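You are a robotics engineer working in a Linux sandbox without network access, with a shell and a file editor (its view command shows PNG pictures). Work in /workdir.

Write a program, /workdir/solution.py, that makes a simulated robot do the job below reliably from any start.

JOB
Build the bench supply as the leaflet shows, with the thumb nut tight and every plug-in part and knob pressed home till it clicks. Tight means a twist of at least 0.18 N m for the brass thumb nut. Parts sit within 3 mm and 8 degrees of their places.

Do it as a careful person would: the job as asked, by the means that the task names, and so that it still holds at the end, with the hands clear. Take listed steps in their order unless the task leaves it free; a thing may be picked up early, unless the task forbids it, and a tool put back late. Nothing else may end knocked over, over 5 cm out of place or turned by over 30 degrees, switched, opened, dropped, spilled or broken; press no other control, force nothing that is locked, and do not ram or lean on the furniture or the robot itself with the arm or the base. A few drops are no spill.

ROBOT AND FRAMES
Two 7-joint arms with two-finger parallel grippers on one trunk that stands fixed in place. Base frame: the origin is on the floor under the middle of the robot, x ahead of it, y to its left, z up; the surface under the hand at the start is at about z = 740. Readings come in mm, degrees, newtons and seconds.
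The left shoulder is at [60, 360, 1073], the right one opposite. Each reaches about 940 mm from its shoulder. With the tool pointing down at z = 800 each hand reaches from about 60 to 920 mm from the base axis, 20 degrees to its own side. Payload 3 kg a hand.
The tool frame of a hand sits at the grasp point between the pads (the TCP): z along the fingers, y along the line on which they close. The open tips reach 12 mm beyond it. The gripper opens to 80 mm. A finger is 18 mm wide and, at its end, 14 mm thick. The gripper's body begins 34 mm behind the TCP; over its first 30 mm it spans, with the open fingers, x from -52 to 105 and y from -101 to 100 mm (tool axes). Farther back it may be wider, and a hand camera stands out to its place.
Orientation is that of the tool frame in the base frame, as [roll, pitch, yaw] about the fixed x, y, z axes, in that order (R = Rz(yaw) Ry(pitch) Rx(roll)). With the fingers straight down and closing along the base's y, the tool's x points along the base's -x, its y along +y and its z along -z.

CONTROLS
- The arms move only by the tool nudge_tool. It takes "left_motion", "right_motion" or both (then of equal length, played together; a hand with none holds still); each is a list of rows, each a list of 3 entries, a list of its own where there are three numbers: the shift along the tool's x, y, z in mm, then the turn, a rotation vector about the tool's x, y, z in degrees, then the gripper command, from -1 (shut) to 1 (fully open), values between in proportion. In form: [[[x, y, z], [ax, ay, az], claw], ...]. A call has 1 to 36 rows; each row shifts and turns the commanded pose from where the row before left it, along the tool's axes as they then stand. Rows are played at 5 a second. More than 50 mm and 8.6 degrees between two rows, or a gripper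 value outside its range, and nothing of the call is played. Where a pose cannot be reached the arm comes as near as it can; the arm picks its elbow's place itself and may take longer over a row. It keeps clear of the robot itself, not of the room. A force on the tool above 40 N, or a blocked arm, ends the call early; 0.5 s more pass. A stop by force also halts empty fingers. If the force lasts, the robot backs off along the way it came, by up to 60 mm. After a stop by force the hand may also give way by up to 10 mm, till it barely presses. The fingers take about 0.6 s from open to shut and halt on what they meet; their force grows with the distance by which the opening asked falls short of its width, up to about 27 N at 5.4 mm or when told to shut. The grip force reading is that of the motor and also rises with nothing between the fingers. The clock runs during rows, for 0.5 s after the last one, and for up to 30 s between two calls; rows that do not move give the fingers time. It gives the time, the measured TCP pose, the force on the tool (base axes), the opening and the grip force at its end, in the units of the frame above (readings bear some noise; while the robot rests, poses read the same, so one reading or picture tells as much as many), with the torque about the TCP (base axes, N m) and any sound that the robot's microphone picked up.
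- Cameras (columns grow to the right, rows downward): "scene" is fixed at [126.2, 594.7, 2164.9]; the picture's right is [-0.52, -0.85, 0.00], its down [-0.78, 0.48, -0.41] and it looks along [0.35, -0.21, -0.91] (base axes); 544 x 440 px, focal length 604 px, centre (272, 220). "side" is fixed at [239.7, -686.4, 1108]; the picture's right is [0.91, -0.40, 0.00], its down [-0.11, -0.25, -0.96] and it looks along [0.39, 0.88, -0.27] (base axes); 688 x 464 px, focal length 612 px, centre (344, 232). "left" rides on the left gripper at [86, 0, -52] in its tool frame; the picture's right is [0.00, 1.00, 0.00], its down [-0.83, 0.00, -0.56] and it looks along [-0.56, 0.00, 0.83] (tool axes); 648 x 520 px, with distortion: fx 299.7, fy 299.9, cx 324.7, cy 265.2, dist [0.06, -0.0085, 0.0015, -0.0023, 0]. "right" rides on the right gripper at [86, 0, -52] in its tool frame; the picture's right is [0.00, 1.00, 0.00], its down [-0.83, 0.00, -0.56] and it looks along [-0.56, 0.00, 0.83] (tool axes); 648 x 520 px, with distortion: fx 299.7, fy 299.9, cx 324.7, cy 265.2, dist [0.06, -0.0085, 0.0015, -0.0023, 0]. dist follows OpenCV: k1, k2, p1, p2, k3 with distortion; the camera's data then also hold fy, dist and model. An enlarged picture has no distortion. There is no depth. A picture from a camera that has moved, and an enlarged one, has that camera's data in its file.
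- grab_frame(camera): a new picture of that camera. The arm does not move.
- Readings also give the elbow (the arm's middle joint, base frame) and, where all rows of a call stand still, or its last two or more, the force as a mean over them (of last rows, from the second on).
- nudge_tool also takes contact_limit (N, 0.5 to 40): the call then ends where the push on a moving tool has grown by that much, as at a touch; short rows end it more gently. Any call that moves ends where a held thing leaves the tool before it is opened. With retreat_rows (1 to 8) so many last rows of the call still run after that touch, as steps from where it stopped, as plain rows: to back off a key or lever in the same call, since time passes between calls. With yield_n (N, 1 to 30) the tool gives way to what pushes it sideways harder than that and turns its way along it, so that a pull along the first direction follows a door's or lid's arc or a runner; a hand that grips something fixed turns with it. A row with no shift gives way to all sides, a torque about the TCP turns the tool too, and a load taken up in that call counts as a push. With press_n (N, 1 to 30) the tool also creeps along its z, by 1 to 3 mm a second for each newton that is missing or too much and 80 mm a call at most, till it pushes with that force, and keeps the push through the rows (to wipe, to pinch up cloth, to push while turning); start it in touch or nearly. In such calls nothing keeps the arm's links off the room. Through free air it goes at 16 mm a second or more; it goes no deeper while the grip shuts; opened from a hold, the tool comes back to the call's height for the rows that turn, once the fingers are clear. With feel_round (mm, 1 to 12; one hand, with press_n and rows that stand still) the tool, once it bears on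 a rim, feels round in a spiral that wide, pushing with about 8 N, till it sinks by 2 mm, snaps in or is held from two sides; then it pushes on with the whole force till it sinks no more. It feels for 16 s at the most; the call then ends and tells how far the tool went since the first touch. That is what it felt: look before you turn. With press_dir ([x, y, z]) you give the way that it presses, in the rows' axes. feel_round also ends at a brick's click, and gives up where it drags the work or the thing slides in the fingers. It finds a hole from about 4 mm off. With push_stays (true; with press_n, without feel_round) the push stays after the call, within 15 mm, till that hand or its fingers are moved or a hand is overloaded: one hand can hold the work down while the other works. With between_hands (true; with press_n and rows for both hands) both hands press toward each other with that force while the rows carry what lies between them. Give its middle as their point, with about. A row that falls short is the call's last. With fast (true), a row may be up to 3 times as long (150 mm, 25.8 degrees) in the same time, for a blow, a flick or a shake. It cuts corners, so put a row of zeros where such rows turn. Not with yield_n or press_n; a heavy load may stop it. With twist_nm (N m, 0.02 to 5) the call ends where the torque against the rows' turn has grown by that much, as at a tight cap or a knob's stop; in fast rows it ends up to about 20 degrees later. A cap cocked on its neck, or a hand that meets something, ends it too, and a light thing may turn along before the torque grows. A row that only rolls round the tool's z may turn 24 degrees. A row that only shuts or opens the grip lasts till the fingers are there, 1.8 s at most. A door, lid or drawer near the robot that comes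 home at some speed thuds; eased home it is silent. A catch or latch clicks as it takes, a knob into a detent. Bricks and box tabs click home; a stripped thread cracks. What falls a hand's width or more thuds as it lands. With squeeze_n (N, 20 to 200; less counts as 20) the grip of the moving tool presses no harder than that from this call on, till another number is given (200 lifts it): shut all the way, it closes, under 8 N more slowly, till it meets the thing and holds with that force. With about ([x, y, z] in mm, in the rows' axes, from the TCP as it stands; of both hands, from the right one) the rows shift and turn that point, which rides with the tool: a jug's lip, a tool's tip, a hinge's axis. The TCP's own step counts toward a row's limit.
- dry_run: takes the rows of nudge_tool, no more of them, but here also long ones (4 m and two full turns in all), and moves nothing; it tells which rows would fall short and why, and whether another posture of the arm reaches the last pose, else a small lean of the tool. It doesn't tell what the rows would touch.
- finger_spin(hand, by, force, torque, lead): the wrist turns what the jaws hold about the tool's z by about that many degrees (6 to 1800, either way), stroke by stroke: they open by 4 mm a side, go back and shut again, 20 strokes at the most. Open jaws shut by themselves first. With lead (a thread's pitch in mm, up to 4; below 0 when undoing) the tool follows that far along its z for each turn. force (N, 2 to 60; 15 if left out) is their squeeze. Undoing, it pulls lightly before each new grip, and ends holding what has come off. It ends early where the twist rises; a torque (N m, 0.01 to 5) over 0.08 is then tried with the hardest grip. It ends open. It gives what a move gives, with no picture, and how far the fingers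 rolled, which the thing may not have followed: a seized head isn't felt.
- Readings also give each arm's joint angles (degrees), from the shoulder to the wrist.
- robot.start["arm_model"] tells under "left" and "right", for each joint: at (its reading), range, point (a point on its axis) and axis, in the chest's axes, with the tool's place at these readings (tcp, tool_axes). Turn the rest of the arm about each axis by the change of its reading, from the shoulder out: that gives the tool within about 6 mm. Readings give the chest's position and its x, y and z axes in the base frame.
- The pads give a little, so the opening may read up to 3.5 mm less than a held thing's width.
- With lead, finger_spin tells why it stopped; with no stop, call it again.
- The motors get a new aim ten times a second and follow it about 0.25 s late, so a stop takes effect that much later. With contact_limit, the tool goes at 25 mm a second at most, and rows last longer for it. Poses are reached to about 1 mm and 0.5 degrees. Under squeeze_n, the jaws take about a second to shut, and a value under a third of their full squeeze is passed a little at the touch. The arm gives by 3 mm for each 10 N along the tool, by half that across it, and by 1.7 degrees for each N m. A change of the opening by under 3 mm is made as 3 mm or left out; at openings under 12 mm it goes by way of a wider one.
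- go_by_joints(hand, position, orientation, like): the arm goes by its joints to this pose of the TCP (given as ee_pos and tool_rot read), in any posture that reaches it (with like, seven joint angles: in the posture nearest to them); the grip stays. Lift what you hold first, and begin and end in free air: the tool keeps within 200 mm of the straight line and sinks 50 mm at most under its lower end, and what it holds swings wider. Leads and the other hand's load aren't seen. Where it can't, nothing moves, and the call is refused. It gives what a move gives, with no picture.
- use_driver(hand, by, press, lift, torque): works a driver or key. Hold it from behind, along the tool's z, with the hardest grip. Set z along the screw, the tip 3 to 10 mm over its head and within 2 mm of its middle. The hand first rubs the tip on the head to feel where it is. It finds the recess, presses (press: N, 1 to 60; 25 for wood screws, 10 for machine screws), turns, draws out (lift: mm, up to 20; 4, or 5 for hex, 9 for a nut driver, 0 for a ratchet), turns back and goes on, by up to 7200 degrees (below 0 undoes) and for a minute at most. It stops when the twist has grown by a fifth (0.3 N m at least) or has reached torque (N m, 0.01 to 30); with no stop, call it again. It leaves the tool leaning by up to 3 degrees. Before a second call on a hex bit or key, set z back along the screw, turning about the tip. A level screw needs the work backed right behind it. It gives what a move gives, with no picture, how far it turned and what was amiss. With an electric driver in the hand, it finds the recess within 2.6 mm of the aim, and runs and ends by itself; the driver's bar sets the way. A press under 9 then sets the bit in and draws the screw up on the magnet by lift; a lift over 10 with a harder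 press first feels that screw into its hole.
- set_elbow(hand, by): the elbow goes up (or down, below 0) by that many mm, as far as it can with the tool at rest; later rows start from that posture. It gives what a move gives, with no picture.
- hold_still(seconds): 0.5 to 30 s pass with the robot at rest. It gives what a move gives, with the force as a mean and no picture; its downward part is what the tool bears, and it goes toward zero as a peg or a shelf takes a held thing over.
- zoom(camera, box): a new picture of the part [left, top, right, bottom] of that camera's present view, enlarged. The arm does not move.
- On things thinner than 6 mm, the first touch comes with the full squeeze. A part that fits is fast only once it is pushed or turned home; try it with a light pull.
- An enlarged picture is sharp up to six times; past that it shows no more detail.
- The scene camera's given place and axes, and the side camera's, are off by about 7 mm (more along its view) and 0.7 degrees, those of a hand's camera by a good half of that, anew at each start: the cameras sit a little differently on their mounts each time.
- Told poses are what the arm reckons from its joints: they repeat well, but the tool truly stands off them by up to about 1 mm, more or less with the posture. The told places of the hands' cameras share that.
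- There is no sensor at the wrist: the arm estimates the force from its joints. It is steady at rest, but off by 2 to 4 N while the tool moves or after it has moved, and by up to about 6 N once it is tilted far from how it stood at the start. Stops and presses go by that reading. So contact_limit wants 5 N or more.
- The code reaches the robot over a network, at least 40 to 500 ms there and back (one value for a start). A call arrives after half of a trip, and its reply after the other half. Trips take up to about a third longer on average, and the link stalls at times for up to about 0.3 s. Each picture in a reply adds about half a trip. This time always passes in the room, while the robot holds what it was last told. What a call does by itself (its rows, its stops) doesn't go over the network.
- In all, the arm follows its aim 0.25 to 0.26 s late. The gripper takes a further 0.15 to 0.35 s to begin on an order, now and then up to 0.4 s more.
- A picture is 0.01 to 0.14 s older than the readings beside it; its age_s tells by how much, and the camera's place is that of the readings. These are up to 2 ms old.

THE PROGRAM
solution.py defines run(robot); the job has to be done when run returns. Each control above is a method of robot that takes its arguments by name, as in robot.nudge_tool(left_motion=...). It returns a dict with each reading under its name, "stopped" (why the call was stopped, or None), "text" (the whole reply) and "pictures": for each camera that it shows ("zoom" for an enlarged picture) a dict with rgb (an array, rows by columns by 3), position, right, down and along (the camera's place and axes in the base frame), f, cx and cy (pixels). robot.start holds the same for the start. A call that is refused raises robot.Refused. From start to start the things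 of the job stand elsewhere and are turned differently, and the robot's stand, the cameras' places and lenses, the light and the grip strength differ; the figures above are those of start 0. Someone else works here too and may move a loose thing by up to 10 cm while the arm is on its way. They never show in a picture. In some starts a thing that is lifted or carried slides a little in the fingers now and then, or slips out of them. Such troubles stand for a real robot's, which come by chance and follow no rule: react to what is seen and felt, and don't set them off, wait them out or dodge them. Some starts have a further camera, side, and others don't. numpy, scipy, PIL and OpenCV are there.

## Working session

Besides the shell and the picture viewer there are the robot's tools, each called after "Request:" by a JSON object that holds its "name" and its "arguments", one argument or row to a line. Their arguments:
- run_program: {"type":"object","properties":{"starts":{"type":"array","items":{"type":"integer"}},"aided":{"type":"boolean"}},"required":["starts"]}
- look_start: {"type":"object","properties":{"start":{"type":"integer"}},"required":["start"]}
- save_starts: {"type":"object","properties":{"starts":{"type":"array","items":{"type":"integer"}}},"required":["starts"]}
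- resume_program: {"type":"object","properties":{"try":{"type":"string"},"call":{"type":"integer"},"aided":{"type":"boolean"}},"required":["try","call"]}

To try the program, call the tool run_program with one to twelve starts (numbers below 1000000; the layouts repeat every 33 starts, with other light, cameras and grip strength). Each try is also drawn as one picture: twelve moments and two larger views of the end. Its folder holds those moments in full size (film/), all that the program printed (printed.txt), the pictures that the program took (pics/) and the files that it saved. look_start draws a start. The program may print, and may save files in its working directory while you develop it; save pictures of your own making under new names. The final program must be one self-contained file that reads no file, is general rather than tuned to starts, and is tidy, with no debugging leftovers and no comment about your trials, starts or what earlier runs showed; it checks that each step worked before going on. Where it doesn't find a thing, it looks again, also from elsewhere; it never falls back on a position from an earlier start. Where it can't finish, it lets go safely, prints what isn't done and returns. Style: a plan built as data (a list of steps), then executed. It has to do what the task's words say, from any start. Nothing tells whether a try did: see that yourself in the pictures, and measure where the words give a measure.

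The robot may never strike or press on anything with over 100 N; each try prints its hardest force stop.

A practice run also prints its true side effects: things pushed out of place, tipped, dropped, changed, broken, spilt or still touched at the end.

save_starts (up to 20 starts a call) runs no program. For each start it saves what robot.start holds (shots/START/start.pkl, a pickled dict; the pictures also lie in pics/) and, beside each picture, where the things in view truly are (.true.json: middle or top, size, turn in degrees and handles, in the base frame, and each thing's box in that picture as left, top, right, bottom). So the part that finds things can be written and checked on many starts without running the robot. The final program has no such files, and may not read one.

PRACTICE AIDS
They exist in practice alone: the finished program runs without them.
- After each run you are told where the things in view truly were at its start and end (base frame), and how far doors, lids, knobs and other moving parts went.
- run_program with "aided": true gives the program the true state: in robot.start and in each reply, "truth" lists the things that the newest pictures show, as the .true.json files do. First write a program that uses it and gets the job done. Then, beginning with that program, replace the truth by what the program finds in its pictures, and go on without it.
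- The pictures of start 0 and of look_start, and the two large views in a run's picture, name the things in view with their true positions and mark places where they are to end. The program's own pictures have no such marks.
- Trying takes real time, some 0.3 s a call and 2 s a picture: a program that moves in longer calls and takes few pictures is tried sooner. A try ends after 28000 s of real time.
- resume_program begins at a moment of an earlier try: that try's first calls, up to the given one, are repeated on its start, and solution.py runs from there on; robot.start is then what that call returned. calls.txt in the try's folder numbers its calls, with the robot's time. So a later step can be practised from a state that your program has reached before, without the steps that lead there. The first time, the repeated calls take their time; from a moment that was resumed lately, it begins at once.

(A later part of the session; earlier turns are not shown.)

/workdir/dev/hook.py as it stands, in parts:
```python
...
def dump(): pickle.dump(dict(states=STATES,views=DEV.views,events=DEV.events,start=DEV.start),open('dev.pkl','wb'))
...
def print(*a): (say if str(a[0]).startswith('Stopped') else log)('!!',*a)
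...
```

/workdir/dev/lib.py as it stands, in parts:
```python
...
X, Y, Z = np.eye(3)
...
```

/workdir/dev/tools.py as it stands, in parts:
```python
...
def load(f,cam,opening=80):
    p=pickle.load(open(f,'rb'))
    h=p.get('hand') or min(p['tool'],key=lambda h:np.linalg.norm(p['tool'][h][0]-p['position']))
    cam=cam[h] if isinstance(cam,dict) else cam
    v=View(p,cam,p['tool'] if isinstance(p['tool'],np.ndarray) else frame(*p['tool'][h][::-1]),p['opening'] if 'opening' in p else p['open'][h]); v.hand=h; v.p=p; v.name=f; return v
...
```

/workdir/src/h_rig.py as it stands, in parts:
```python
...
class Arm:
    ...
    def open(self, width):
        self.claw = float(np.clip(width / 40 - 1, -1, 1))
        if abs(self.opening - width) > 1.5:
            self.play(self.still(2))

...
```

View /workdir/pics/a.png

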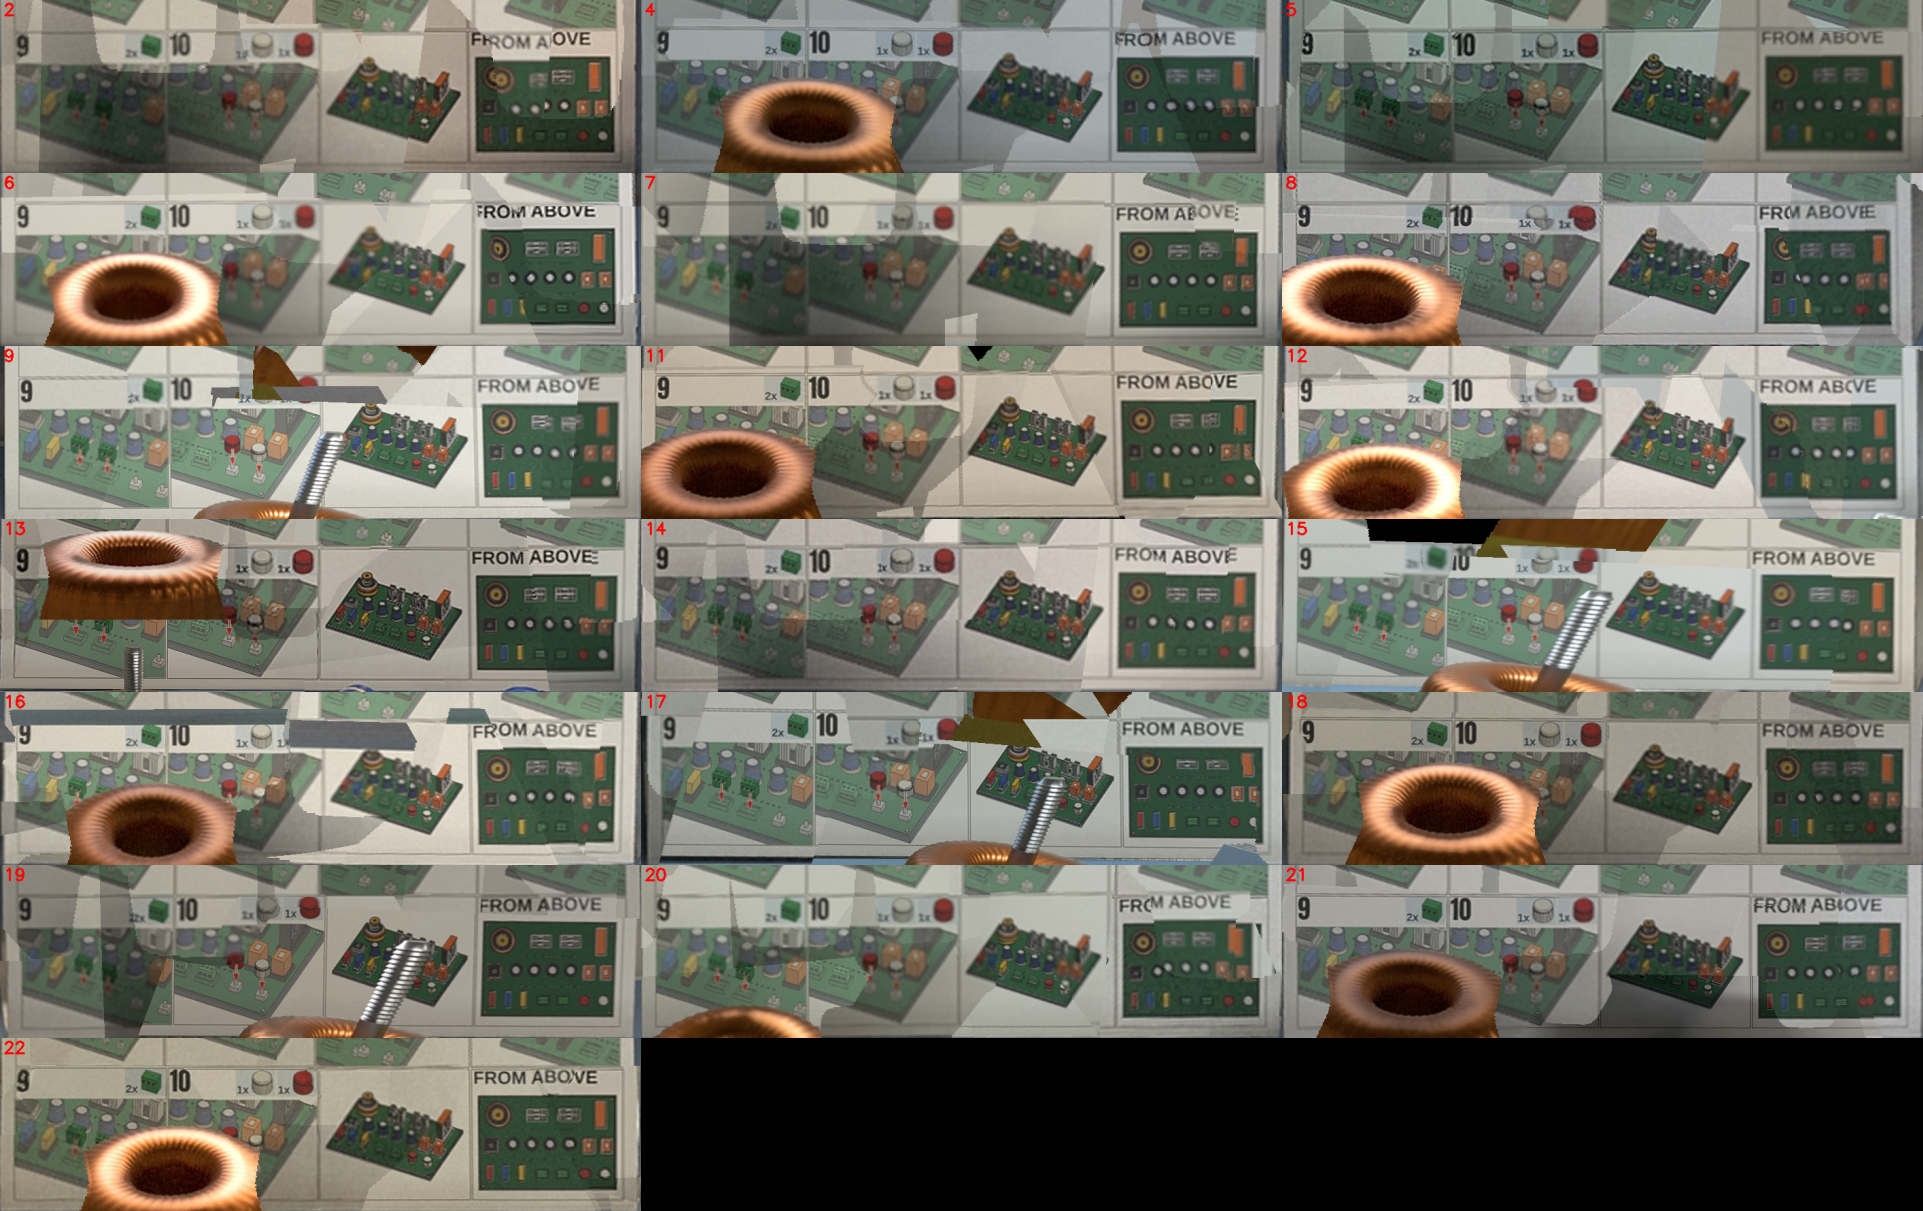

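```bash
cd /workdir && for s in 5 16; do echo "## $s"; awk '/== fit thumb nut/{p=1} /== pick fan/{p=0} p' runs/024_start$s/log.txt | tail -22 | cut -c1-330 | sed -e 's/  */ /g'; done; ls runs/024_start5 | grep -v "^o0\|^o1"; grep -i -m3 "moment" runs/024_start5/calls.txt | cut -c1-300
```

```text
## 5
[122] nudge_tool left n12 {'contact_limit': 7} t192 p[711.5 240.2 831. ] r[ 180. 1.7 -176.1] F[0.9 0.3 3.4] q o26.8 g40.3 stopped in row 10 (left hand): the force on the tool changed by as much as was asked; the commanded pose now lies on the row's line, as far along as the tool got 
[123] nudge_tool left n5 {'press_n': 6, 'press_dir': [0.03, -0.0, 1.0]} t194 p[711.5 240.2 831. ] r[ 180. 1.7 -176.1] F[0.4 0. 5.5] q o26.8 g39.9 
[124] finger_spin left n0 {'hand': 'left', 'by': 1800, 'force': 15, 'torque': 0.25, 'lead': 1.0} t260 p[711.3 240.4 827.6] r[-179.3 -1.3 -46.4] F[1.8 1.1 0.9] M[-0.16, 0.29, 0.11] q o42.9 g0.1 fingers rolled: 1130.0 | strokes: 7
[125] nudge_tool left n25 t266 p[711. 240.9 827.7] r[179.4 1.5 134.7] F[ 1.1 -0.1 -0.1] q o42.9 g0.0 
[126] nudge_tool left n2 t267 p[711.2 240.3 828. ] r[179.5 0.1 134.7] F[ 0.3 0.9 -0.4] q o42.9 g0.0 
[127] finger_spin left n0 {'hand': 'left', 'by': 1800, 'force': 15, 'torque': 0.25, 'lead': 1.0} t340 p[711.2 240.1 825.6] r[-180. -0.6 46.2] F[0.6 0.2 0.1] M[-0.07, 0.14, 0.18] q o41.8 g0.0 the twist at the wrist rose to the torque asked for fingers rolled: 1032.0 | strokes: 8
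[128] nudge_tool left n13 t343 p[710.8 240.2 825.8] r[179.6 0.1 143.7] F[ 1.2 -0.1 -0.3] q o41.8 g0.0 
[129] finger_spin left n0 {'hand': 'left', 'by': 1800, 'force': 15, 'torque': 0.25, 'lead': 1.0} t406 p[711. 239.7 827.4] r[179.8 -0.8 70.4] F[-0.5 -0.1 1.4] M[-0.01, 0.06, 0.12] q o42.0 g0.0 fingers rolled: 480.0 | strokes: 8
[130] nudge_tool left n13 t409 p[711. 239.3 827.5] r[179.2 0. 146.1] F[ 1.4 -0.5 0.5] q o42.0 g0.1 
[131] nudge_tool left n2 t410 p[711.3 241.2 824.5] r[179.8 0.2 146. ] F[-1.1 -0.3 0.6] q o42.0 g0.0 
[132] nudge_tool left n2 t411 p[710.8 239.7 826.3] r[-179.7 0. 146. ] F[ 1.3 -1. -0.1] q o42.0 g0.0 
[133] nudge_tool left n2 t412 p[711.4 241. 825.4] r[-179.9 -0.4 146. ] F[2.2 0. 0.9] q o42.0 g0.0 
[134] nudge_tool left n2 t413 p[712. 240.1 826.6] r[179.8 0.3 146. ] F[0.2 0.7 1.3] q o42.0 g0.1 
[135] nudge_tool left n2 t414 p[710.6 240.6 824.6] r[179.8 0.3 146. ] F[ 0.6 -0.1 1.6] q o42.0 g0.0 
[136] finger_spin left n0 {'hand': 'left', 'by': 1800, 'force': 15, 'torque': 0.25, 'lead': 1.0} t443 p[710.8 240.4 825.1] r[-180. 0. 132.2] F[1.5 0.3 1.1] M[-0.05, 0.21, 0.12] q o42.9 g0.0 the twist at the wrist rose to the torque asked for fingers rolled: 191.0 | strokes: 4
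[137] nudge_tool left n5 t444 p[710.4 240.1 824.8] r[-179.9 0. 153.3] F[0.3 0.1 1.4] q o42.9 g0.0 
[138] nudge_tool left n2 t445 p[711.3 240.6 824.7] r[-179.9 0. 153.3] F[ 0.2 -1.1 0.7] q o42.9 g0.1 
[139] nudge_tool left n3 t447 p[711. 240.1 824.7] r[-179.8 -0.1 153.2] F[-2.2 0.1 1.5] q o27.3 g39.6 
[140] nudge_tool left n12 t450 p[711.1 240.3 824.9] r[-179.8 -0.3 113.9] F[ 0.4 -1.9 1.4] q o27.3 g40.1 
[141] nudge_tool left n2 t451 p[712. 240.7 825. ] r[-179.8 -0.3 113.4] F[ 1. -0.2 0.3] q o38.3 g0.1 
[142] nudge_tool left n4 {'contact_limit': 15} t454 p[711.5 241.4 869.9] r[-179.8 -0.3 113.4] F[ 0.5 -1.4 0. ] q o38.3 g0.0 
[143] home thumb nut True 0.71 [-0.1 0.8 0.9 0.7 -0.1 0.1] err[0.2 0.4 0.4] tilt 0.0/0
## 16
[154] nudge_tool left n2 t326 p[676. 346.9 840.5] r[-179.7 1.5 179.9] F[-1.1 0.9 0.1] q o26.9 g23.3 
[155] nudge_tool left n2 t328 p[674.8 347.2 841.7] r[180. 2.2 179.9] F[-0.6 1.3 -1.4] q o26.9 g23.1 
[156] nudge_tool left n2 t329 p[675.4 347.4 840.2] r[180. 2.2 179.9] F[-0.4 0.1 -1.7] q o26.9 g22.6 
[157] nudge_tool left n11 {'contact_limit': 7} t331 p[675.4 347.3 832.1] r[180. 2.2 179.9] F[-1.3 0.7 0.3] q o26.7 g23.0 stopped in row 7 (left hand): the force on the tool changed by as much as was asked; the commanded pose now lies on the row's line, as far along as the tool got 
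[158] nudge_tool left n5 {'press_n': 6, 'press_dir': [0.04, -0.0, 1.0]} t333 p[675.4 347.4 832. ] r[180. 2.2 179.9] F[-3. 0.6 4.7] q o26.7 g22.4 
[159] finger_spin left n0 {'hand': 'left', 'by': 1800, 'force': 15, 'torque': 0.25, 'lead': 1.0} t399 p[675.5 347.4 829. ] r[-179.7 -1.4 -39.9] F[-0.8 -0.5 1.4] M[-0.1, -0.03, -0.18] q o41.8 g0.1 fingers rolled: 1120.0 | strokes: 7
[160] nudge_tool left n25 t405 p[675.9 347.7 828.8] r[179.5 1.5 143. ] F[-2.4 0.3 -0.5] q o41.8 g0.0 
[161] nudge_tool left n2 t406 p[674.6 347.6 829. ] r[179.7 0.1 142.9] F[ 0.8 -0.7 -1.1] q o41.8 g0.0 
[162] nudge_tool left n2 t408 p[676.3 346.6 830.7] r[-179.7 -0.3 142.9] F[-1.2 0.2 0. ] q o41.8 g0.1 
[163] nudge_tool left n2 t409 p[675.1 347.1 828.7] r[-179.8 0.3 142.9] F[-0.7 0.3 0.3] q o41.8 g0.1 
[164] finger_spin left n0 {'hand': 'left', 'by': 1800, 'force': 15, 'torque': 0.25, 'lead': 1.0} t481 p[675.5 347. 826.4] r[-180. 0.6 48.6] F[-1.9 0.6 -1.2] M[-0.03, -0.26, -0.08] q o41.8 g0.2 the twist at the wrist rose to the torque asked for fingers rolled: 1042.0 | strokes: 8
[165] nudge_tool left n17 t485 p[675.7 347.2 826.3] r[-179.3 0.1 153.1] F[-0.4 1.3 -0.4] q o41.8 g0.1 
[166] nudge_tool left n2 t487 p[675.3 347.1 826. ] r[179.8 -0.3 153.4] F[-2.3 0.9 0. ] q o41.8 g0.0 
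[167] finger_spin left n0 {'hand': 'left', 'by': 1800, 'force': 15, 'torque': 0.25, 'lead': 1.0} t536 p[676. 347.1 827.8] r[-180. 0. 131.1] F[-0.3 -0.3 0.1] M[0.01, 0.02, -0.1] q o42.8 g0.1 the twist at the wrist rose to the torque asked for fingers rolled: 564.0 | strokes: 6
[168] nudge_tool left n5 t538 p[676.1 347.4 828. ] r[-179.8 0.1 161.7] F[-0.1 0.6 0.1] q o42.8 g0.0 
[169] nudge_tool left n2 t540 p[674.8 346.9 825.4] r[179.8 -0.2 162. ] F[-1. 0.4 0.5] q o42.8 g0.0 
[170] nudge_tool left n2 t541 p[675.7 346.6 827.5] r[179.8 -0.2 161.5] F[-0.7 0.1 0.2] q o42.8 g0.1 
[171] nudge_tool left n3 t543 p[676.1 347.3 827.4] r[179.9 0.2 161.6] F[0. 0.1 1.9] q o26.9 g22.9 
[172] nudge_tool left n12 t546 p[675.8 346.5 827.5] r[180. 0.1 121.6] F[-4.6 -1.9 3.5] q o27.4 g23.1 
[173] nudge_tool left n2 t548 p[675.8 346.5 827.5] r[180. 0.1 121.5] F[-1.9 0.2 1.6] q o38.2 g0.1 
[174] nudge_tool left n4 {'contact_limit': 15} t551 p[675.9 347.2 872.2] r[180. 0.1 121.5] F[-0.6 0.7 -0.4] q o38.2 g0.0 
[175] home thumb nut True 0.73 [ 0.7 0.3 0.1 0.7 -1. 0.1] err[ 0.6 -0.9 1.1] tilt 0.2/0
calls.txt
dev.pkl
film
film.png
final0.jpg
final70.jpg
log.txt
pics
printed.txt
solution.py
```

```bash
cd /workdir && ls runs/022_start9 | head; cat runs/022_start9/printed.txt | cut -c1-200 | head -60; sed -n 125,145p runs/024_start5/calls.txt | cut -c1-200
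```

```text
calls.txt
film
film.png
pics
printed.txt
solution.py
(-89.0, 816.0)
[60, 15, 0.28] 60.0 1  (-149.0, 816.0) t378 z824.5 
[60, 15, 0.28] 60.0 1  (151.0, 815.0) t393 z824.4 
[60, 15, 0.28] 24.0 2 the twist at the wrist rose to the torque asked for (131.0, 815.0) t415 z824.1 
[60, 15, 0.28] 60.0 2  (130.0, 815.0) t430 z824.8 
[60, 15, 0.28] 2.0 2 the twist at the wrist rose to the torque asked for (128.0, 815.0) t442 z824.8 
[60, 15, 0.28] 60.0 3  (128.0, 815.0) t466 z824.9 
[60, 15, 0.28] 1.0 2 the twist at the wrist rose to the torque asked for (128.0, 815.0) t485 z825.0 
0.05 0.1 [(0.18, 128.0), (0.18, 128.0), (0.33, 128.0), (0.18, 128.0), (0.07, 128.0)]
-1 38.8 [(0.14, 128.0), (0.56, 126.0), (0.44, 123.0), (0.23, 120.0), (0.35, 117.0)]
[60, 15, 0.4] 60.0 2  (117.0, 815.0) t527 z826.1 
[60, 15, 0.4] 60.0 2  (117.0, 815.0) t543 z825.9 
[60, 60, 0.6] 60.0 2  (116.0, 815.0) t560 z826.2 
[-30, 4, 0.07] 0.0 2 the twist at the wrist rose to the torque asked for (116.0, 815.0) t572 z826.3 
[-30, 7, 0.07] 0.0 2 the twist at the wrist rose to the torque asked for (116.0, 815.0) t584 z826.3 
[-30, 10, 0.07] -1.0 2 the twist at the wrist rose to the torque asked for (116.0, 815.0) t597 z826.5 
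[-30, 15, 0.07] 0.0 2 the twist at the wrist rose to the torque asked for (116.0, 815.0) t609 z826.6 
[-30, 25, 0.07] 0.0 2 the twist at the wrist rose to the torque asked for (116.0, 815.0) t622 z826.6 
125 265.9 s nudge_tool
126 266.8 s nudge_tool
127 339.6 s finger_spin
128 342.8 s nudge_tool
129 406.3 s finger_spin
130 409.4 s nudge_tool
131 410.4 s nudge_tool
132 411.3 s nudge_tool
133 412.3 s nudge_tool
134 413.2 s nudge_tool
135 414.2 s nudge_tool
136 442.7 s finger_spin
137 444.2 s nudge_tool
138 445.2 s nudge_tool
139 446.7 s nudge_tool
140 449.7 s nudge_tool
141 451.0 s nudge_tool
142 453.6 s nudge_tool
143 453.7 s zoom
144 457.3 s go_by_joints
145 460.9 s go_by_joints
```

```bash
cd /workdir && for d in runs/02[134]_*; do echo -n "$(basename $d | sed 's/_start/:/') "; awk '/== fit thumb nut/{p=1} /== pick fan/{p=0} p' $d/log.txt | grep "nudge_tool left n12  t" | tail -1 | sed -e 's/.* o/o/' | tr -d '\n'; echo -n " "; awk '/== fit thumb nut/{p=1} /== pick fan/{p=0} p' $d/log.txt | grep finger_spin | sed -e 's/.*g[0-9.]* //' -e 's/the twist at the wrist rose to the torque asked for/T/' -e 's/ *fingers rolled: //' -e 's/.0 | strokes: /\//' | tr '\n' ' '; echo; done | cut -c1-150; cat runs/022_start9/solution.py | tail -40
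```

```text
021:11  1120/7 900/6 900/8 662/8 T164/5 
021:12  1130/7 890/6 T135/4 
021:13  1110/7 900/6 T377/8 
021:14  1120/7 900/6 T314/7 
021:15  1120/7 900/6 900/6 T330/9 
021:16  
021:17  1130/7 900/6 600/7 T223/4 
021:2  
021:5  1140/7 890/6 T194/6 
021:9  1120/7 900/6 T135/3 
023:12 o26.7 g37.1   1130/7 880/6 T164/4 T2/2 
023:13  1120/7 880/6 342/8 
023:16 of reach, approached as far as the arm can: row 1 (row 1: joint 7 at its end (1 is at the shoulder); short by 0.0 mm and 4.0 degrees) 1120/7 88
023:18 o26.6 g39.0   1120/7 880/6 T172/5 T235/7 
023:19 o26.6 g39.3   1140/7 880/6 328/8 T387/4 T2/2 
023:2 o27.1 g30.5   1120/7 880/6 T223/6 T401/6 
023:20 o42.0 g0.1   1140/7 880/6 811/7 T266/5 960/6 
023:21 o26.6 g36.1   1120/7 880/6 T164/4 T224/5 
023:4 o26.6 g32.5   1130/7 880/6 T164/4 T2/2 
023:5  1140/7 880/6 T442/5 840/7 
023:6 o26.7 g29.3   1120/7 880/6 880/6 T600/9 412/9 
023:8  
024:13 o26.6 g38.3   1130/7 1097/8 598/9 T471/8 T60/4 
024:14 o26.8 g27.7   1130/7 T1042/9 T21/2 
024:16 o27.4 g23.1   1120/7 T1042/8 T564/6 
024:17 o27.2 g27.9   1120/7 T1032/8 T227/5 
024:20 o27.2 g30.1   1130/7 T1042/8 432/10 413/8 T374/5 
024:22 o27.0 g23.9   1130/7 T1016/8 T91/4 
024:4 o27.0 g32.2   1130/7 T1032/8 T1/2 
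024:5 o27.3 g40.1   1130/7 T1032/8 480/8 T191/4 
024:6 o26.7 g27.0   1120/7 T1042/9 T820/7 
024:7 o27.2 g27.0   1120/7 1097/8 431/8 662/7 558/7 
024:8 o27.4 g25.6   1120/7 T1042/8 T2/2 
024:9 o26.6 g39.2   1130/7 T1032/8 T195/8 
import numpy as np
def run(robot):
    def yaw():
        r=robot.zoom(camera='left',box=[224,100,424,300]); t=[t for t in r.get('truth',[]) if 'nut' in t['name']]
        return (t[0]['yaw'],t[0]['centre'][2]) if t else None
    def spin(**k):
        r=robot.finger_spin(hand='left',lead=1.0 if k['by']>0 else -1.0,**k)
        print(list(k.values()),r['fingers rolled'],r.get('strokes'),(r['stopped'] or '')[:60],yaw(),f"t{r['t']:.0f} z{r['left_ee_pos'][2]}", 'crack'*('crack' in r['text'])); return r
    def rows(rows,**k):
        return robot.nudge_tool(left_motion=rows,**k)
    print(yaw()); n=0
    for i in range(8):
        n+=bool(spin(by=60,force=15,torque=0.28)['stopped'])
        if n>=3: break
    for claw in (0.05,-1):
        rows([[[0,0,0],[0,0,0],claw]]*4); out=[]
        for i in range(5):
            r=rows([[[0,0,0],[0,0,4],claw]]+[[[0,0,0],[0,0,0],claw]]*3); out.append((r['left_moment'][2],yaw()[0]))
        print(claw,r['left_grasp_force'],out)
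    rows([[[0,0,0],[0,0,0],0.05]]*4)
    for tq in (0.4,0.4): spin(by=60,force=15,torque=tq)
    spin(by=60,force=60,torque=0.6)
    for f in (4,7,10,15,25): spin(by=-30,force=f,torque=0.07)
```

```bash
cd /workdir && cat > solution.py <<'E'
import numpy as np
def run(robot):
    def yaw():
        r=robot.zoom(camera='left',box=[224,100,424,300]); t=[t for t in r.get('truth',[]) if 'nut' in t['name']]
        return int(t[0]['yaw']) if t else None
    def rows(rows,**k): return robot.nudge_tool(left_motion=rows,**k)
    def sweep(claw,by,n):
        rows([[[0,0,0],[0,0,0],claw]]*4); out=[]
        for i in range(n):
            r=rows([[[0,0,0],[0,0,by],claw]]+[[[0,0,0],[0,0,0],claw]]*3); out.append(f"{r['left_moment'][2]:.2f}"+(f"@{yaw()}" if claw<0 else ''))
        print(claw,by,r['left_grasp_force'],r['left_opening'],' '.join(out))
    print(yaw())
    sweep(0.05,4,5); sweep(-1,3,10); sweep(0.05,4,2)
    sweep(0.05,-4,4); sweep(-1,-5,14); sweep(0.05,-4,2)
    sweep(0.05,4,3); sweep(-1,4,22); sweep(0.05,4,3)
E
```

```text
(no output)
```

Request:
{"name": "resume_program", "arguments": {
  "try": "024_start16",
  "call": 170,
  "aided": true
}}

```text
start 16: the program ran to its end; ended at 712 s after 121 calls; force stops 0; side effects: none; picture: runs/025_start16/film.png
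truly, at the start (base frame, mm): supply chassis middle [616.0, 244.0, 786.0], turned -90.0 degrees; ring transformer middle [605.0, 622.0, 766.0], turned 25.0 degrees; clamp disc middle [856.0, 648.0, 746.0], turned -7.0 degrees; brass thumb nut middle [503.0, 579.0, 759.0], turned -19.0 degrees; finned regulator middle [526.0, 66.0, 763.0], turned 73.0 degrees; finned regulator middle [608.0, -147.0, 763.0], turned 116.0 degrees; fan cassette middle [452.0, 33.0, 749.0], turned 64.0 degrees; square rectifier middle [454.0, 501.0, 748.0], turned 110.0 degrees; blue capacitor middle [700.0, 465.0, 763.0], turned -10.0 degrees; blue capacitor middle [663.0, 680.0, 751.0], turned -19.0 degrees; blue capacitor middle [611.0, 695.0, 751.0], turned -46.0 degrees; blue capacitor middle [442.0, 303.0, 751.0], turned -94.0 degrees; orange relay middle [818.0, -43.0, 750.0], turned 12.0 degrees; orange relay middle [491.0, -120.0, 762.0], turned -179.0 degrees; red blade fuse middle [516.0, 666.0, 745.0], turned -26.0 degrees; blue blade fuse middle [755.0, 224.0, 757.0], turned 57.0 degrees
truly, at the end (base frame, mm): supply chassis middle [615.0, 245.0, 786.0], turned -90.0 degrees; ring transformer middle [675.0, 348.0, 782.0], turned 75.0 degrees; clamp disc middle [675.0, 348.0, 802.0], turned 16.0 degrees; brass thumb nut middle [675.0, 348.0, 815.0], turned -29.0 degrees; finned regulator middle [526.0, 66.0, 763.0], turned 73.0 degrees; finned regulator middle [608.0, -147.0, 763.0], turned 116.0 degrees; fan cassette middle [452.0, 33.0, 749.0], turned 64.0 degrees; square rectifier middle [454.0, 501.0, 748.0], turned 110.0 degrees; blue capacitor middle [702.0, 464.0, 763.0], turned -13.0 degrees; blue capacitor middle [663.0, 680.0, 751.0], turned -19.0 degrees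; blue capacitor middle [611.0, 695.0, 751.0], turned -46.0 degrees; blue capacitor middle [442.0, 303.0, 751.0], turned -94.0 degrees; orange relay middle [818.0, -43.0, 750.0], turned 12.0 degrees; orange relay middle [491.0, -120.0, 762.0], turned -179.0 degrees; red blade fuse middle [516.0, 666.0, 745.0], turned -26.0 degrees; blue blade fuse middle [755.0, 225.0, 757.0], turned 57.0 degrees
-31
0.05 4 0.1 42.8 -0.18 -0.02 -0.05 0.00 0.05
-1 3 22.7 27.2 -0.20@-31 0.09@-31 0.10@-31 0.08@-31 0.14@-31 -0.06@-31 -0.05@-31 0.17@-31 0.08@-31 -0.10@-31
0.05 4 0.1 42.2 -0.11 -0.20
0.05 -4 0.1 42.2 -0.09 0.02 -0.05 -0.06
-1 -5 23.2 26.7 0.14@-31 -0.07@-31 -0.40@-31 -0.25@-27 0.00@-22 -0.18@-17 0.03@-12 0.08@-7 -0.12@-2 -0.04@3 0.06@8 -0.06@13 0.11@18 -0.06@23
0.05 -4 0.1 41.7 -0.03 -0.13
0.05 4 0.1 41.7 0.06 -0.07 -0.09
-1 4 23.8 27.0 -0.07@19 -0.14@15 -0.09@11 0.10@7 -0.13@3 -0.12@-1 -0.16@-5 0.06@-9 0.12@-13 0.19@-17 0.23@-21 0.10@-25 0.23@-28 0.30@-29 0.00@-29 0.08@-29 0.15@-29 0.02@-29 -0.04@-29 0.04@-29 0.17@-29 0.26@-29
0.05 4 0.2 42.2 -0.11 -0.08 0.09
```

```bash
cd /workdir && cat > solution.py <<'E'
import numpy as np
def run(robot):
    def yaw():
        r=robot.zoom(camera='left',box=[224,100,424,300]); t={t['name']:t for t in r.get('truth',[])}
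        return t['brass thumb nut']['yaw'] if 'brass thumb nut' in t else [v['yaw'] for k,v in t.items() if 'nut' in k][0]
    def rows(rows,**k): return robot.nudge_tool(left_motion=rows,**k)
    print('hold 4s',[robot.hold_still(seconds=4)['left_moment'][2] for i in range(8)])
    print(robot.hold_still(seconds=1)['text'][:700])
    def m(n=25):
        v=[robot.hold_still(seconds=0.5)['left_moment'][2] for i in range(n)]; return f'{np.mean(v):.2f}'
    def sweep(claw,by,n):
        rows([[[0,0,0],[0,0,0],claw]]*4); out=[]
        for i in range(n):
            r=rows([[[0,0,0],[0,0,by],claw]]+[[[0,0,0],[0,0,0],claw]]*2); out.append(m()+(f"@{yaw():.0f}" if claw<0 else ''))
        print(claw,by,r['left_grasp_force'],r['left_opening'],' '.join(out))
    sweep(0.05,-4,2); sweep(-1,-4,9); sweep(0.05,4,2); sweep(-1,3,16)
E
```

```text
(no output)
```

Request:
{"name": "resume_program", "arguments": {
  "try": "024_start16",
  "call": 170,
  "aided": true
}}

```text
start 16: the program ran to its end; ended at 1746 s after 792 calls; force stops 0; side effects: supply nut is still touched; picture: runs/026_start16/film.png
truly, at the start (base frame, mm): supply chassis middle [616.0, 244.0, 786.0], turned -90.0 degrees; ring transformer middle [605.0, 622.0, 766.0], turned 25.0 degrees; clamp disc middle [856.0, 648.0, 746.0], turned -7.0 degrees; brass thumb nut middle [503.0, 579.0, 759.0], turned -19.0 degrees; finned regulator middle [526.0, 66.0, 763.0], turned 73.0 degrees; finned regulator middle [608.0, -147.0, 763.0], turned 116.0 degrees; fan cassette middle [452.0, 33.0, 749.0], turned 64.0 degrees; square rectifier middle [454.0, 501.0, 748.0], turned 110.0 degrees; blue capacitor middle [700.0, 465.0, 763.0], turned -10.0 degrees; blue capacitor middle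 [663.0, 680.0, 751.0], turned -19.0 degrees; blue capacitor middle [611.0, 695.0, 751.0], turned -46.0 degrees; blue capacitor middle [442.0, 303.0, 751.0], turned -94.0 degrees; orange relay middle [818.0, -43.0, 750.0], turned 12.0 degrees; orange relay middle [491.0, -120.0, 762.0], turned -179.0 degrees; red blade fuse middle [516.0, 666.0, 745.0], turned -26.0 degrees; blue blade fuse middle [755.0, 224.0, 757.0], turned 57.0 degrees
truly, at the end (base frame, mm): supply chassis middle [616.0, 244.0, 786.0], turned -90.0 degrees; ring transformer middle [675.0, 348.0, 782.0], turned 75.0 degrees; clamp disc middle [675.0, 348.0, 802.0], turned 16.0 degrees; brass thumb nut middle [676.0, 347.0, 815.0], turned -31.0 degrees; finned regulator middle [526.0, 66.0, 763.0], turned 73.0 degrees; finned regulator middle [608.0, -147.0, 763.0], turned 116.0 degrees; fan cassette middle [452.0, 33.0, 749.0], turned 64.0 degrees; square rectifier middle [454.0, 501.0, 748.0], turned 110.0 degrees; blue capacitor middle [702.0, 464.0, 763.0], turned -13.0 degrees; blue capacitor middle [663.0, 680.0, 751.0], turned -19.0 degrees; blue capacitor middle [611.0, 695.0, 751.0], turned -46.0 degrees; blue capacitor middle [442.0, 303.0, 751.0], turned -94.0 degrees; orange relay middle [818.0, -43.0, 750.0], turned 12.0 degrees; orange relay middle [491.0, -120.0, 762.0], turned -179.0 degrees; red blade fuse middle [516.0, 666.0, 745.0], turned -26.0 degrees; blue blade fuse middle [756.0, 225.0, 757.0], turned 57.0 degrees
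hold 4s [-0.12, -0.09, -0.13, -0.1, -0.13, -0.1, -0.11, -0.1]
t: 582.7
left_ee_pos: [675.9, 346.5, 827.2]
left_tool_rot: [179.8, -0.2, 161.5]
left_wrist_force: [-0.6, 0.0, 0.2]
left_mean force: [-0.59, 0.09, 0.28]
left_moment: [-0.13, -0.26, -0.12]
left_opening: 42.8
left_grasp_force: 0.0
left_joint angles: [-2.4, 31.9, 3.8, 112.3, -3.8, 36.0, -14.7]
left_elbow: [296.9, 364.8, 1298.0]
right_ee_pos: [380.5, -499.1, 990.7]
right_tool_rot: [179.9, 0.1, 179.9]
right_wrist_force: [1.8, -0.3, -0.7]
right_mean force: [1.82, -0.27, -0.63]
right_moment: [0.05, 0.17, -0.02]
right_opening: 13.9
right_grasp_force: 0.1
right_joint angles: [-23.9, -29.1, 0.4, 160.4, 0.4, 48.6, -23.7]
right_elbow: [-14.0, -326.2, 1389.0]
chest position: [0.0, 0.0, 1073.1]
chest axes:
0.05 -4 0.0 42.8 -0.13 -0.11
-1 -4 22.5 26.7 -0.15@-29 -0.16@-29 -0.04@-28 -0.11@-28 0.06@-29 0.01@-30 -0.21@-28 -0.07@-24 -0.09@-20
0.05 4 0.1 41.7 -0.02 -0.09
-1 3 22.7 27.4 0.09@-22 0.03@-23 0.02@-23 -0.02@-23 -0.01@-22 -0.09@-20 -0.06@-19 0.12@-21 0.24@-23 0.16@-26 0.18@-29 0.20@-30 0.13@-30 0.17@-31 -0.02@-31 0.09@-31
```

```bash
cd /workdir && cat > solution.py <<'E'
import numpy as np, pickle
def run(robot):
    def yaw():
        r=robot.zoom(camera='left',box=[274,130,374,230]); return [t['yaw'] for t in r.get('truth',[]) if 'nut' in t['name']][0]
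    def rows(rows,**k): return robot.nudge_tool(left_motion=rows,**k)
    D=[]
    def sweep(claw,by,n,each=3):
        rows([[[0,0,0],[0,0,0],claw]]*4)
        for i in range(n):
            rows([[[0,0,0],[0,0,by],claw]]); r=robot.hold_still(seconds=0.5)
            D.append((claw,by,r['left_tool_rot'][2],r['left_moment'][2],r['left_opening'],r['left_grasp_force'],yaw() if claw<0 and i%each==0 else np.nan))
        pickle.dump(D,open('twist.pkl','wb'))
    sweep(0.05,-1,30); sweep(-1,-1,80); sweep(-1,0.7,170); sweep(0.05,1,30)
E
```

```text
(no output)
```

Request:
{"name": "resume_program", "arguments": {
  "try": "024_start16",
  "call": 170,
  "aided": true
}}

```text
start 16: the program ran to its end; ended at 1452 s after 708 calls; force stops 0; side effects: none; picture: runs/027_start16/film.png
truly, at the start (base frame, mm): supply chassis middle [616.0, 244.0, 786.0], turned -90.0 degrees; ring transformer middle [605.0, 622.0, 766.0], turned 25.0 degrees; clamp disc middle [856.0, 648.0, 746.0], turned -7.0 degrees; brass thumb nut middle [503.0, 579.0, 759.0], turned -19.0 degrees; finned regulator middle [526.0, 66.0, 763.0], turned 73.0 degrees; finned regulator middle [608.0, -147.0, 763.0], turned 116.0 degrees; fan cassette middle [452.0, 33.0, 749.0], turned 64.0 degrees; square rectifier middle [454.0, 501.0, 748.0], turned 110.0 degrees; blue capacitor middle [700.0, 465.0, 763.0], turned -10.0 degrees; blue capacitor middle [663.0, 680.0, 751.0], turned -19.0 degrees; blue capacitor middle [611.0, 695.0, 751.0], turned -46.0 degrees; blue capacitor middle [442.0, 303.0, 751.0], turned -94.0 degrees; orange relay middle [818.0, -43.0, 750.0], turned 12.0 degrees; orange relay middle [491.0, -120.0, 762.0], turned -179.0 degrees; red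 blade fuse middle [516.0, 666.0, 745.0], turned -26.0 degrees; blue blade fuse middle [755.0, 224.0, 757.0], turned 57.0 degrees
truly, at the end (base frame, mm): supply chassis middle [616.0, 244.0, 786.0], turned -90.0 degrees; ring transformer middle [676.0, 348.0, 782.0], turned 75.0 degrees; clamp disc middle [675.0, 347.0, 802.0], turned 16.0 degrees; brass thumb nut middle [676.0, 347.0, 815.0], turned -33.0 degrees; finned regulator middle [526.0, 66.0, 763.0], turned 73.0 degrees; finned regulator middle [608.0, -147.0, 763.0], turned 116.0 degrees; fan cassette middle [452.0, 33.0, 749.0], turned 64.0 degrees; square rectifier middle [454.0, 501.0, 748.0], turned 110.0 degrees; blue capacitor middle [702.0, 464.0, 763.0], turned -13.0 degrees; blue capacitor middle [663.0, 680.0, 751.0], turned -19.0 degrees; blue capacitor middle [611.0, 695.0, 751.0], turned -46.0 degrees; blue capacitor middle [442.0, 303.0, 751.0], turned -94.0 degrees; orange relay middle [818.0, -43.0, 750.0], turned 12.0 degrees; orange relay middle [491.0, -120.0, 762.0], turned -179.0 degrees; red blade fuse middle [516.0, 666.0, 745.0], turned -26.0 degrees; blue blade fuse middle [756.0, 225.0, 757.0], turned 57.0 degrees
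```

```bash
cd /workdir && cat > dev/k6.py <<'E'
import pickle,sys,numpy as np,cv2
D=np.array(pickle.load(open(f'/workdir/runs/{sys.argv[1]}/twist.pkl','rb')),float)
im=np.full((800,1500,3),255,np.uint8); X=lambda i:int(40+i*1420/len(D))
def plot(v,lo,hi,y0,y1,col,ticks):
    Y=lambda a:int(y1-(a-lo)/(hi-lo)*(y1-y0))
    for t in ticks: cv2.line(im,(40,Y(t)),(1480,Y(t)),(220,220,220)); cv2.putText(im,f'{t:g}',(0,Y(t)+4),0,.45,col)
    for i,a in enumerate(v):
        if np.isfinite(a): cv2.circle(im,(X(i),Y(a)),2,col,-1)
    return Y
Y=plot(D[:,3],-.6,.6,0,400,(0,0,200),[-.4,-.2,0,.2,.4])
s=np.convolve(D[:,3],np.ones(9)/9,'same')
for i in range(1,len(s)): cv2.line(im,(X(i-1),Y(s[i-1])),(X(i),Y(s[i])),(0,0,0),2)
n=np.unwrap(np.nan_to_num(D[:,6]),period=360) if False else D[:,6]; lo=np.nanmin(n)-5; hi=np.nanmax(n)+5
plot(n,lo,hi,410,650,(200,0,0),np.arange(np.ceil(lo/10)*10,hi,10))
plot(np.where(D[:,0]<0,D[:,4],np.nan),26,28,660,790,(0,140,0),[26.5,27,27.5])
cv2.imwrite('/workdir/pics/a.png',im)
print('open',D[D[:,0]>0,3][:30].mean(),D[D[:,0]>0,3][30:].mean(),D[D[:,0]>0,3].std())
E
rm -f pics/a.png; python3 dev/k6.py 027_start16
```

```text
open -0.07 -0.016 0.06494356524450029
```

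View /workdir/pics/a.png

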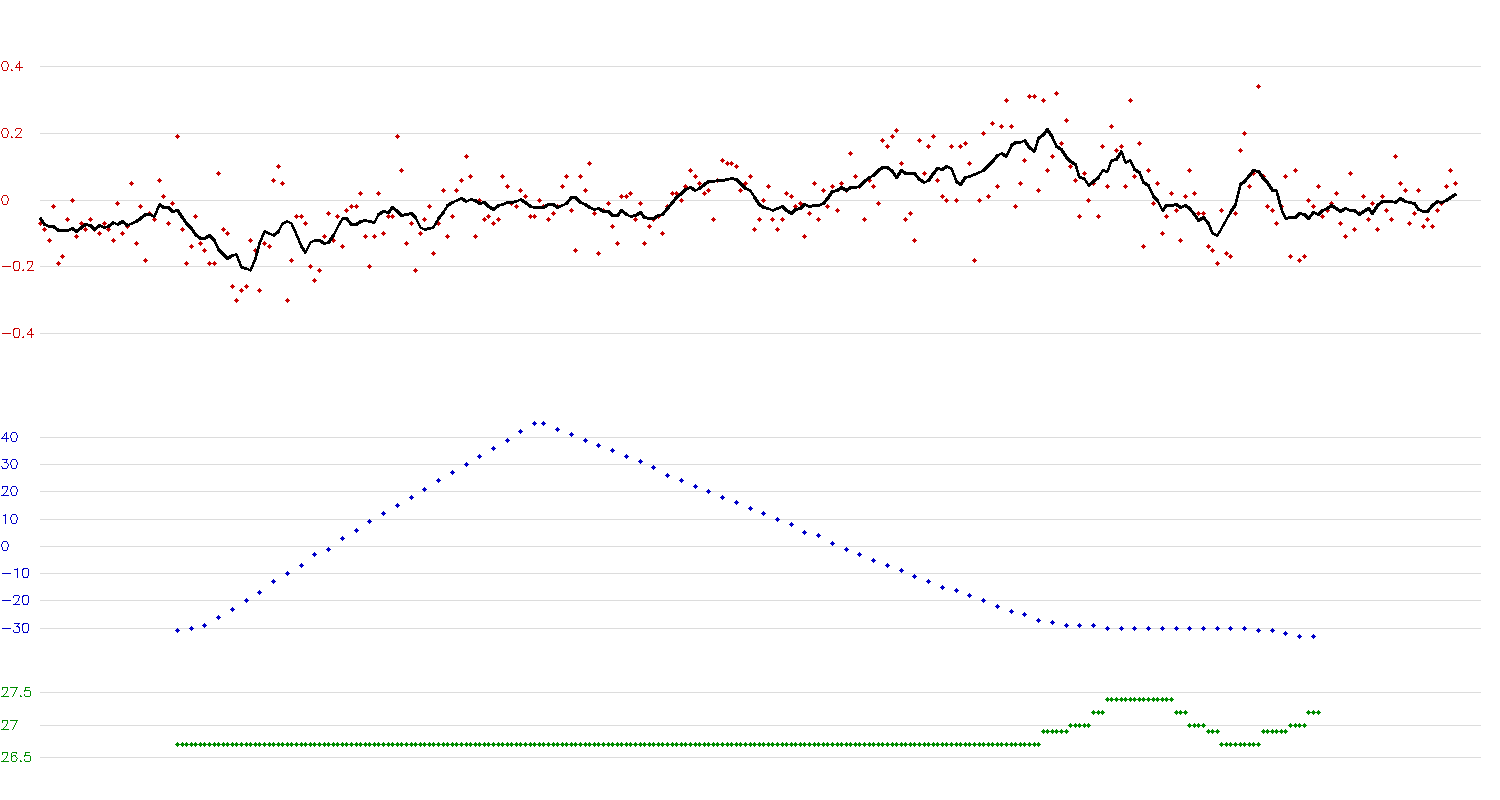

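```bash
cd /workdir && cat > solution.py <<'E'
import numpy as np, pickle
def run(robot):
    def yaw():
        r=robot.zoom(camera='left',box=[274,130,374,230]); return int([t['yaw'] for t in r.get('truth',[]) if 'nut' in t['name']][0])
    def rows(rows,**k): return robot.nudge_tool(left_motion=rows,**k)
    def roll(by,claw,n=1,**k): return rows([[[0,0,0],[0,0,by],claw]]*n+[[[0,0,0],[0,0,0],claw]],**k)
    def grip(claw): return rows([[[0,0,0],[0,0,0],claw]]*3)
    print('start',yaw())
    grip(-1); out=[]
    for i in range(12):
        r=roll(2,-1); out.append((r['left_opening'],yaw()))
        if len(out)>1 and out[-1][0]>out[-2][0]+.1 and out[-2][0]<27: break
    print('to the rise',out)
    out=[]
    for i in range(4):
        r=robot.hold_still(seconds=20); out.append((r['left_opening'],r['left_moment'][2],yaw()))
    print('hold',out)
    out=[]
    for i in range(8):
        roll(-3,-1); r=roll(3.7,-1); out.append((r['left_opening'],yaw()))
    print('rock',out)
    for by,n in ((10,6),(24,2),(24,4)):
        grip(0.05); roll(-by*n/4,0.05,4); grip(-1); a=yaw(); r=roll(by,-1,n); print('sweep',by,n,a,'->',yaw(),r['left_opening'],r['stopped'])
    for k in range(3):
        grip(0.05); roll(-24,0.05,3); grip(-1); a=yaw()
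        try: r=roll(25,-1,3,fast=True); print('fast',a,'->',yaw(),r['left_opening'],r['stopped'])
        except robot.Refused as e: print(e)
    grip(0.05); print(yaw())
E
```

```text
(no output)
```

Request:
{"name": "resume_program", "arguments": {
  "try": "024_start16",
  "call": 170,
  "aided": true
}}

```text
start 16: the program ran to its end; ended at 744 s after 96 calls; force stops 0; side effects: none; picture: runs/028_start16/film.png
truly, at the start (base frame, mm): supply chassis middle [616.0, 244.0, 786.0], turned -90.0 degrees; ring transformer middle [605.0, 622.0, 766.0], turned 25.0 degrees; clamp disc middle [856.0, 648.0, 746.0], turned -7.0 degrees; brass thumb nut middle [503.0, 579.0, 759.0], turned -19.0 degrees; finned regulator middle [526.0, 66.0, 763.0], turned 73.0 degrees; finned regulator middle [608.0, -147.0, 763.0], turned 116.0 degrees; fan cassette middle [452.0, 33.0, 749.0], turned 64.0 degrees; square rectifier middle [454.0, 501.0, 748.0], turned 110.0 degrees; blue capacitor middle [700.0, 465.0, 763.0], turned -10.0 degrees; blue capacitor middle [663.0, 680.0, 751.0], turned -19.0 degrees; blue capacitor middle [611.0, 695.0, 751.0], turned -46.0 degrees; blue capacitor middle [442.0, 303.0, 751.0], turned -94.0 degrees; orange relay middle [818.0, -43.0, 750.0], turned 12.0 degrees; orange relay middle [491.0, -120.0, 762.0], turned -179.0 degrees; red blade fuse middle [516.0, 666.0, 745.0], turned -26.0 degrees; blue blade fuse middle [755.0, 224.0, 757.0], turned 57.0 degrees
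truly, at the end (base frame, mm): supply chassis middle [616.0, 245.0, 786.0], turned -90.0 degrees; ring transformer middle [675.0, 349.0, 782.0], turned 75.0 degrees; clamp disc middle [674.0, 349.0, 802.0], turned 16.0 degrees; brass thumb nut middle [675.0, 349.0, 815.0], turned -36.0 degrees; finned regulator middle [526.0, 66.0, 763.0], turned 73.0 degrees; finned regulator middle [608.0, -147.0, 763.0], turned 116.0 degrees; fan cassette middle [452.0, 33.0, 749.0], turned 64.0 degrees; square rectifier middle [454.0, 501.0, 748.0], turned 110.0 degrees; blue capacitor middle [702.0, 464.0, 763.0], turned -13.0 degrees; blue capacitor middle [663.0, 680.0, 751.0], turned -19.0 degrees; blue capacitor middle [611.0, 695.0, 751.0], turned -46.0 degrees; blue capacitor middle [442.0, 303.0, 751.0], turned -94.0 degrees; orange relay middle [818.0, -43.0, 750.0], turned 12.0 degrees; orange relay middle [491.0, -120.0, 762.0], turned -179.0 degrees; red blade fuse middle [516.0, 666.0, 745.0], turned -26.0 degrees; blue blade fuse middle [755.0, 225.0, 757.0], turned 57.0 degrees
start -31
to the rise [(26.9, -31), (27.0, -31), (27.2, -31), (27.2, -31), (27.4, -31), (27.4, -31), (27.4, -31), (27.4, -31), (27.4, -31), (27.2, -31), (27.0, -31), (26.9, -31)]
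hold [(26.9, -0.14, -30), (26.7, -0.21, -29), (26.7, -0.18, -28), (26.7, -0.25, -28)]
rock [(26.7, -26), (26.7, -27), (26.7, -27), (26.7, -28), (26.7, -28), (26.7, -29), (26.9, -29), (26.9, -29)]
sweep 10 6 -29 -> -29 26.9 None
sweep 24 2 -29 -> -31 26.7 None
sweep 24 4 -31 -> -34 26.7 None
fast -34 -> -34 26.7 None
fast -34 -> -36 26.9 None
fast -36 -> -36 27.0 None
-36
```

```bash
cd /workdir && cat > solution.py <<'E'
import numpy as np, pickle
def run(robot):
    def yaw():
        r=robot.zoom(camera='left',box=[274,130,374,230]); return int([t['yaw'] for t in r.get('truth',[]) if 'nut' in t['name']][0])
    def rows(rows,**k):
        r=robot.nudge_tool(left_motion=rows,**k)
        if r['stopped'] or 'heard' in r['text'] or 'reach' in r['text']: print(r['stopped'],[l[:100] for l in r['text'].split('\n') if 'heard' in l or 'reach' in l])
        return r
    def grip(claw): return rows([[[0,0,0],[0,0,0],claw]]*3)
    def wring(strokes):
        g=grip(-1); o=[rows([[[0,0,0],[0,0,24],-1]]*n)['left_opening'] for n in strokes]; grip(0.05); rows([[[0,0,0],[0,0,-20],0.05]]*6); print(g['left_grasp_force'],o,yaw())
    print('start',yaw())
    wring([1]*5)
    for k in range(6): wring([5])
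    wring([1]*5)
E
```

```text
(no output)
```

Request:
{"name": "resume_program", "arguments": {
  "try": "024_start16",
  "call": 170,
  "aided": true
}}

```text
start 16: the program ran to its end; ended at 622 s after 49 calls; force stops 0; side effects: none; picture: runs/029_start16/film.png
truly, at the start (base frame, mm): supply chassis middle [616.0, 244.0, 786.0], turned -90.0 degrees; ring transformer middle [605.0, 622.0, 766.0], turned 25.0 degrees; clamp disc middle [856.0, 648.0, 746.0], turned -7.0 degrees; brass thumb nut middle [503.0, 579.0, 759.0], turned -19.0 degrees; finned regulator middle [526.0, 66.0, 763.0], turned 73.0 degrees; finned regulator middle [608.0, -147.0, 763.0], turned 116.0 degrees; fan cassette middle [452.0, 33.0, 749.0], turned 64.0 degrees; square rectifier middle [454.0, 501.0, 748.0], turned 110.0 degrees; blue capacitor middle [700.0, 465.0, 763.0], turned -10.0 degrees; blue capacitor middle [663.0, 680.0, 751.0], turned -19.0 degrees; blue capacitor middle [611.0, 695.0, 751.0], turned -46.0 degrees; blue capacitor middle [442.0, 303.0, 751.0], turned -94.0 degrees; orange relay middle [818.0, -43.0, 750.0], turned 12.0 degrees; orange relay middle [491.0, -120.0, 762.0], turned -179.0 degrees; red blade fuse middle [516.0, 666.0, 745.0], turned -26.0 degrees; blue blade fuse middle [755.0, 224.0, 757.0], turned 57.0 degrees
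truly, at the end (base frame, mm): supply chassis middle [615.0, 245.0, 786.0], turned -90.0 degrees; ring transformer middle [675.0, 348.0, 782.0], turned 75.0 degrees; clamp disc middle [675.0, 348.0, 802.0], turned 16.0 degrees; brass thumb nut middle [675.0, 348.0, 815.0], turned -39.0 degrees; finned regulator middle [526.0, 66.0, 763.0], turned 73.0 degrees; finned regulator middle [608.0, -147.0, 763.0], turned 116.0 degrees; fan cassette middle [452.0, 33.0, 749.0], turned 64.0 degrees; square rectifier middle [454.0, 501.0, 748.0], turned 110.0 degrees; blue capacitor middle [702.0, 464.0, 763.0], turned -13.0 degrees; blue capacitor middle [663.0, 680.0, 751.0], turned -19.0 degrees; blue capacitor middle [611.0, 695.0, 751.0], turned -46.0 degrees; blue capacitor middle [442.0, 303.0, 751.0], turned -94.0 degrees; orange relay middle [818.0, -43.0, 750.0], turned 12.0 degrees; orange relay middle [491.0, -120.0, 762.0], turned -179.0 degrees; red blade fuse middle [516.0, 666.0, 745.0], turned -26.0 degrees; blue blade fuse middle [755.0, 224.0, 757.0], turned 57.0 degrees
start -31
23.2 [27.0, 27.4, 27.5, 27.4, 26.9] -32
23.4 [26.9] -34
23.5 [27.0] -37
23.0 [27.0] -38
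23.2 [27.0] -38
22.6 [27.0] -39
23.4 [27.0] -39
23.4 [27.5, 27.5, 27.0, 26.9, 27.2] -39
```

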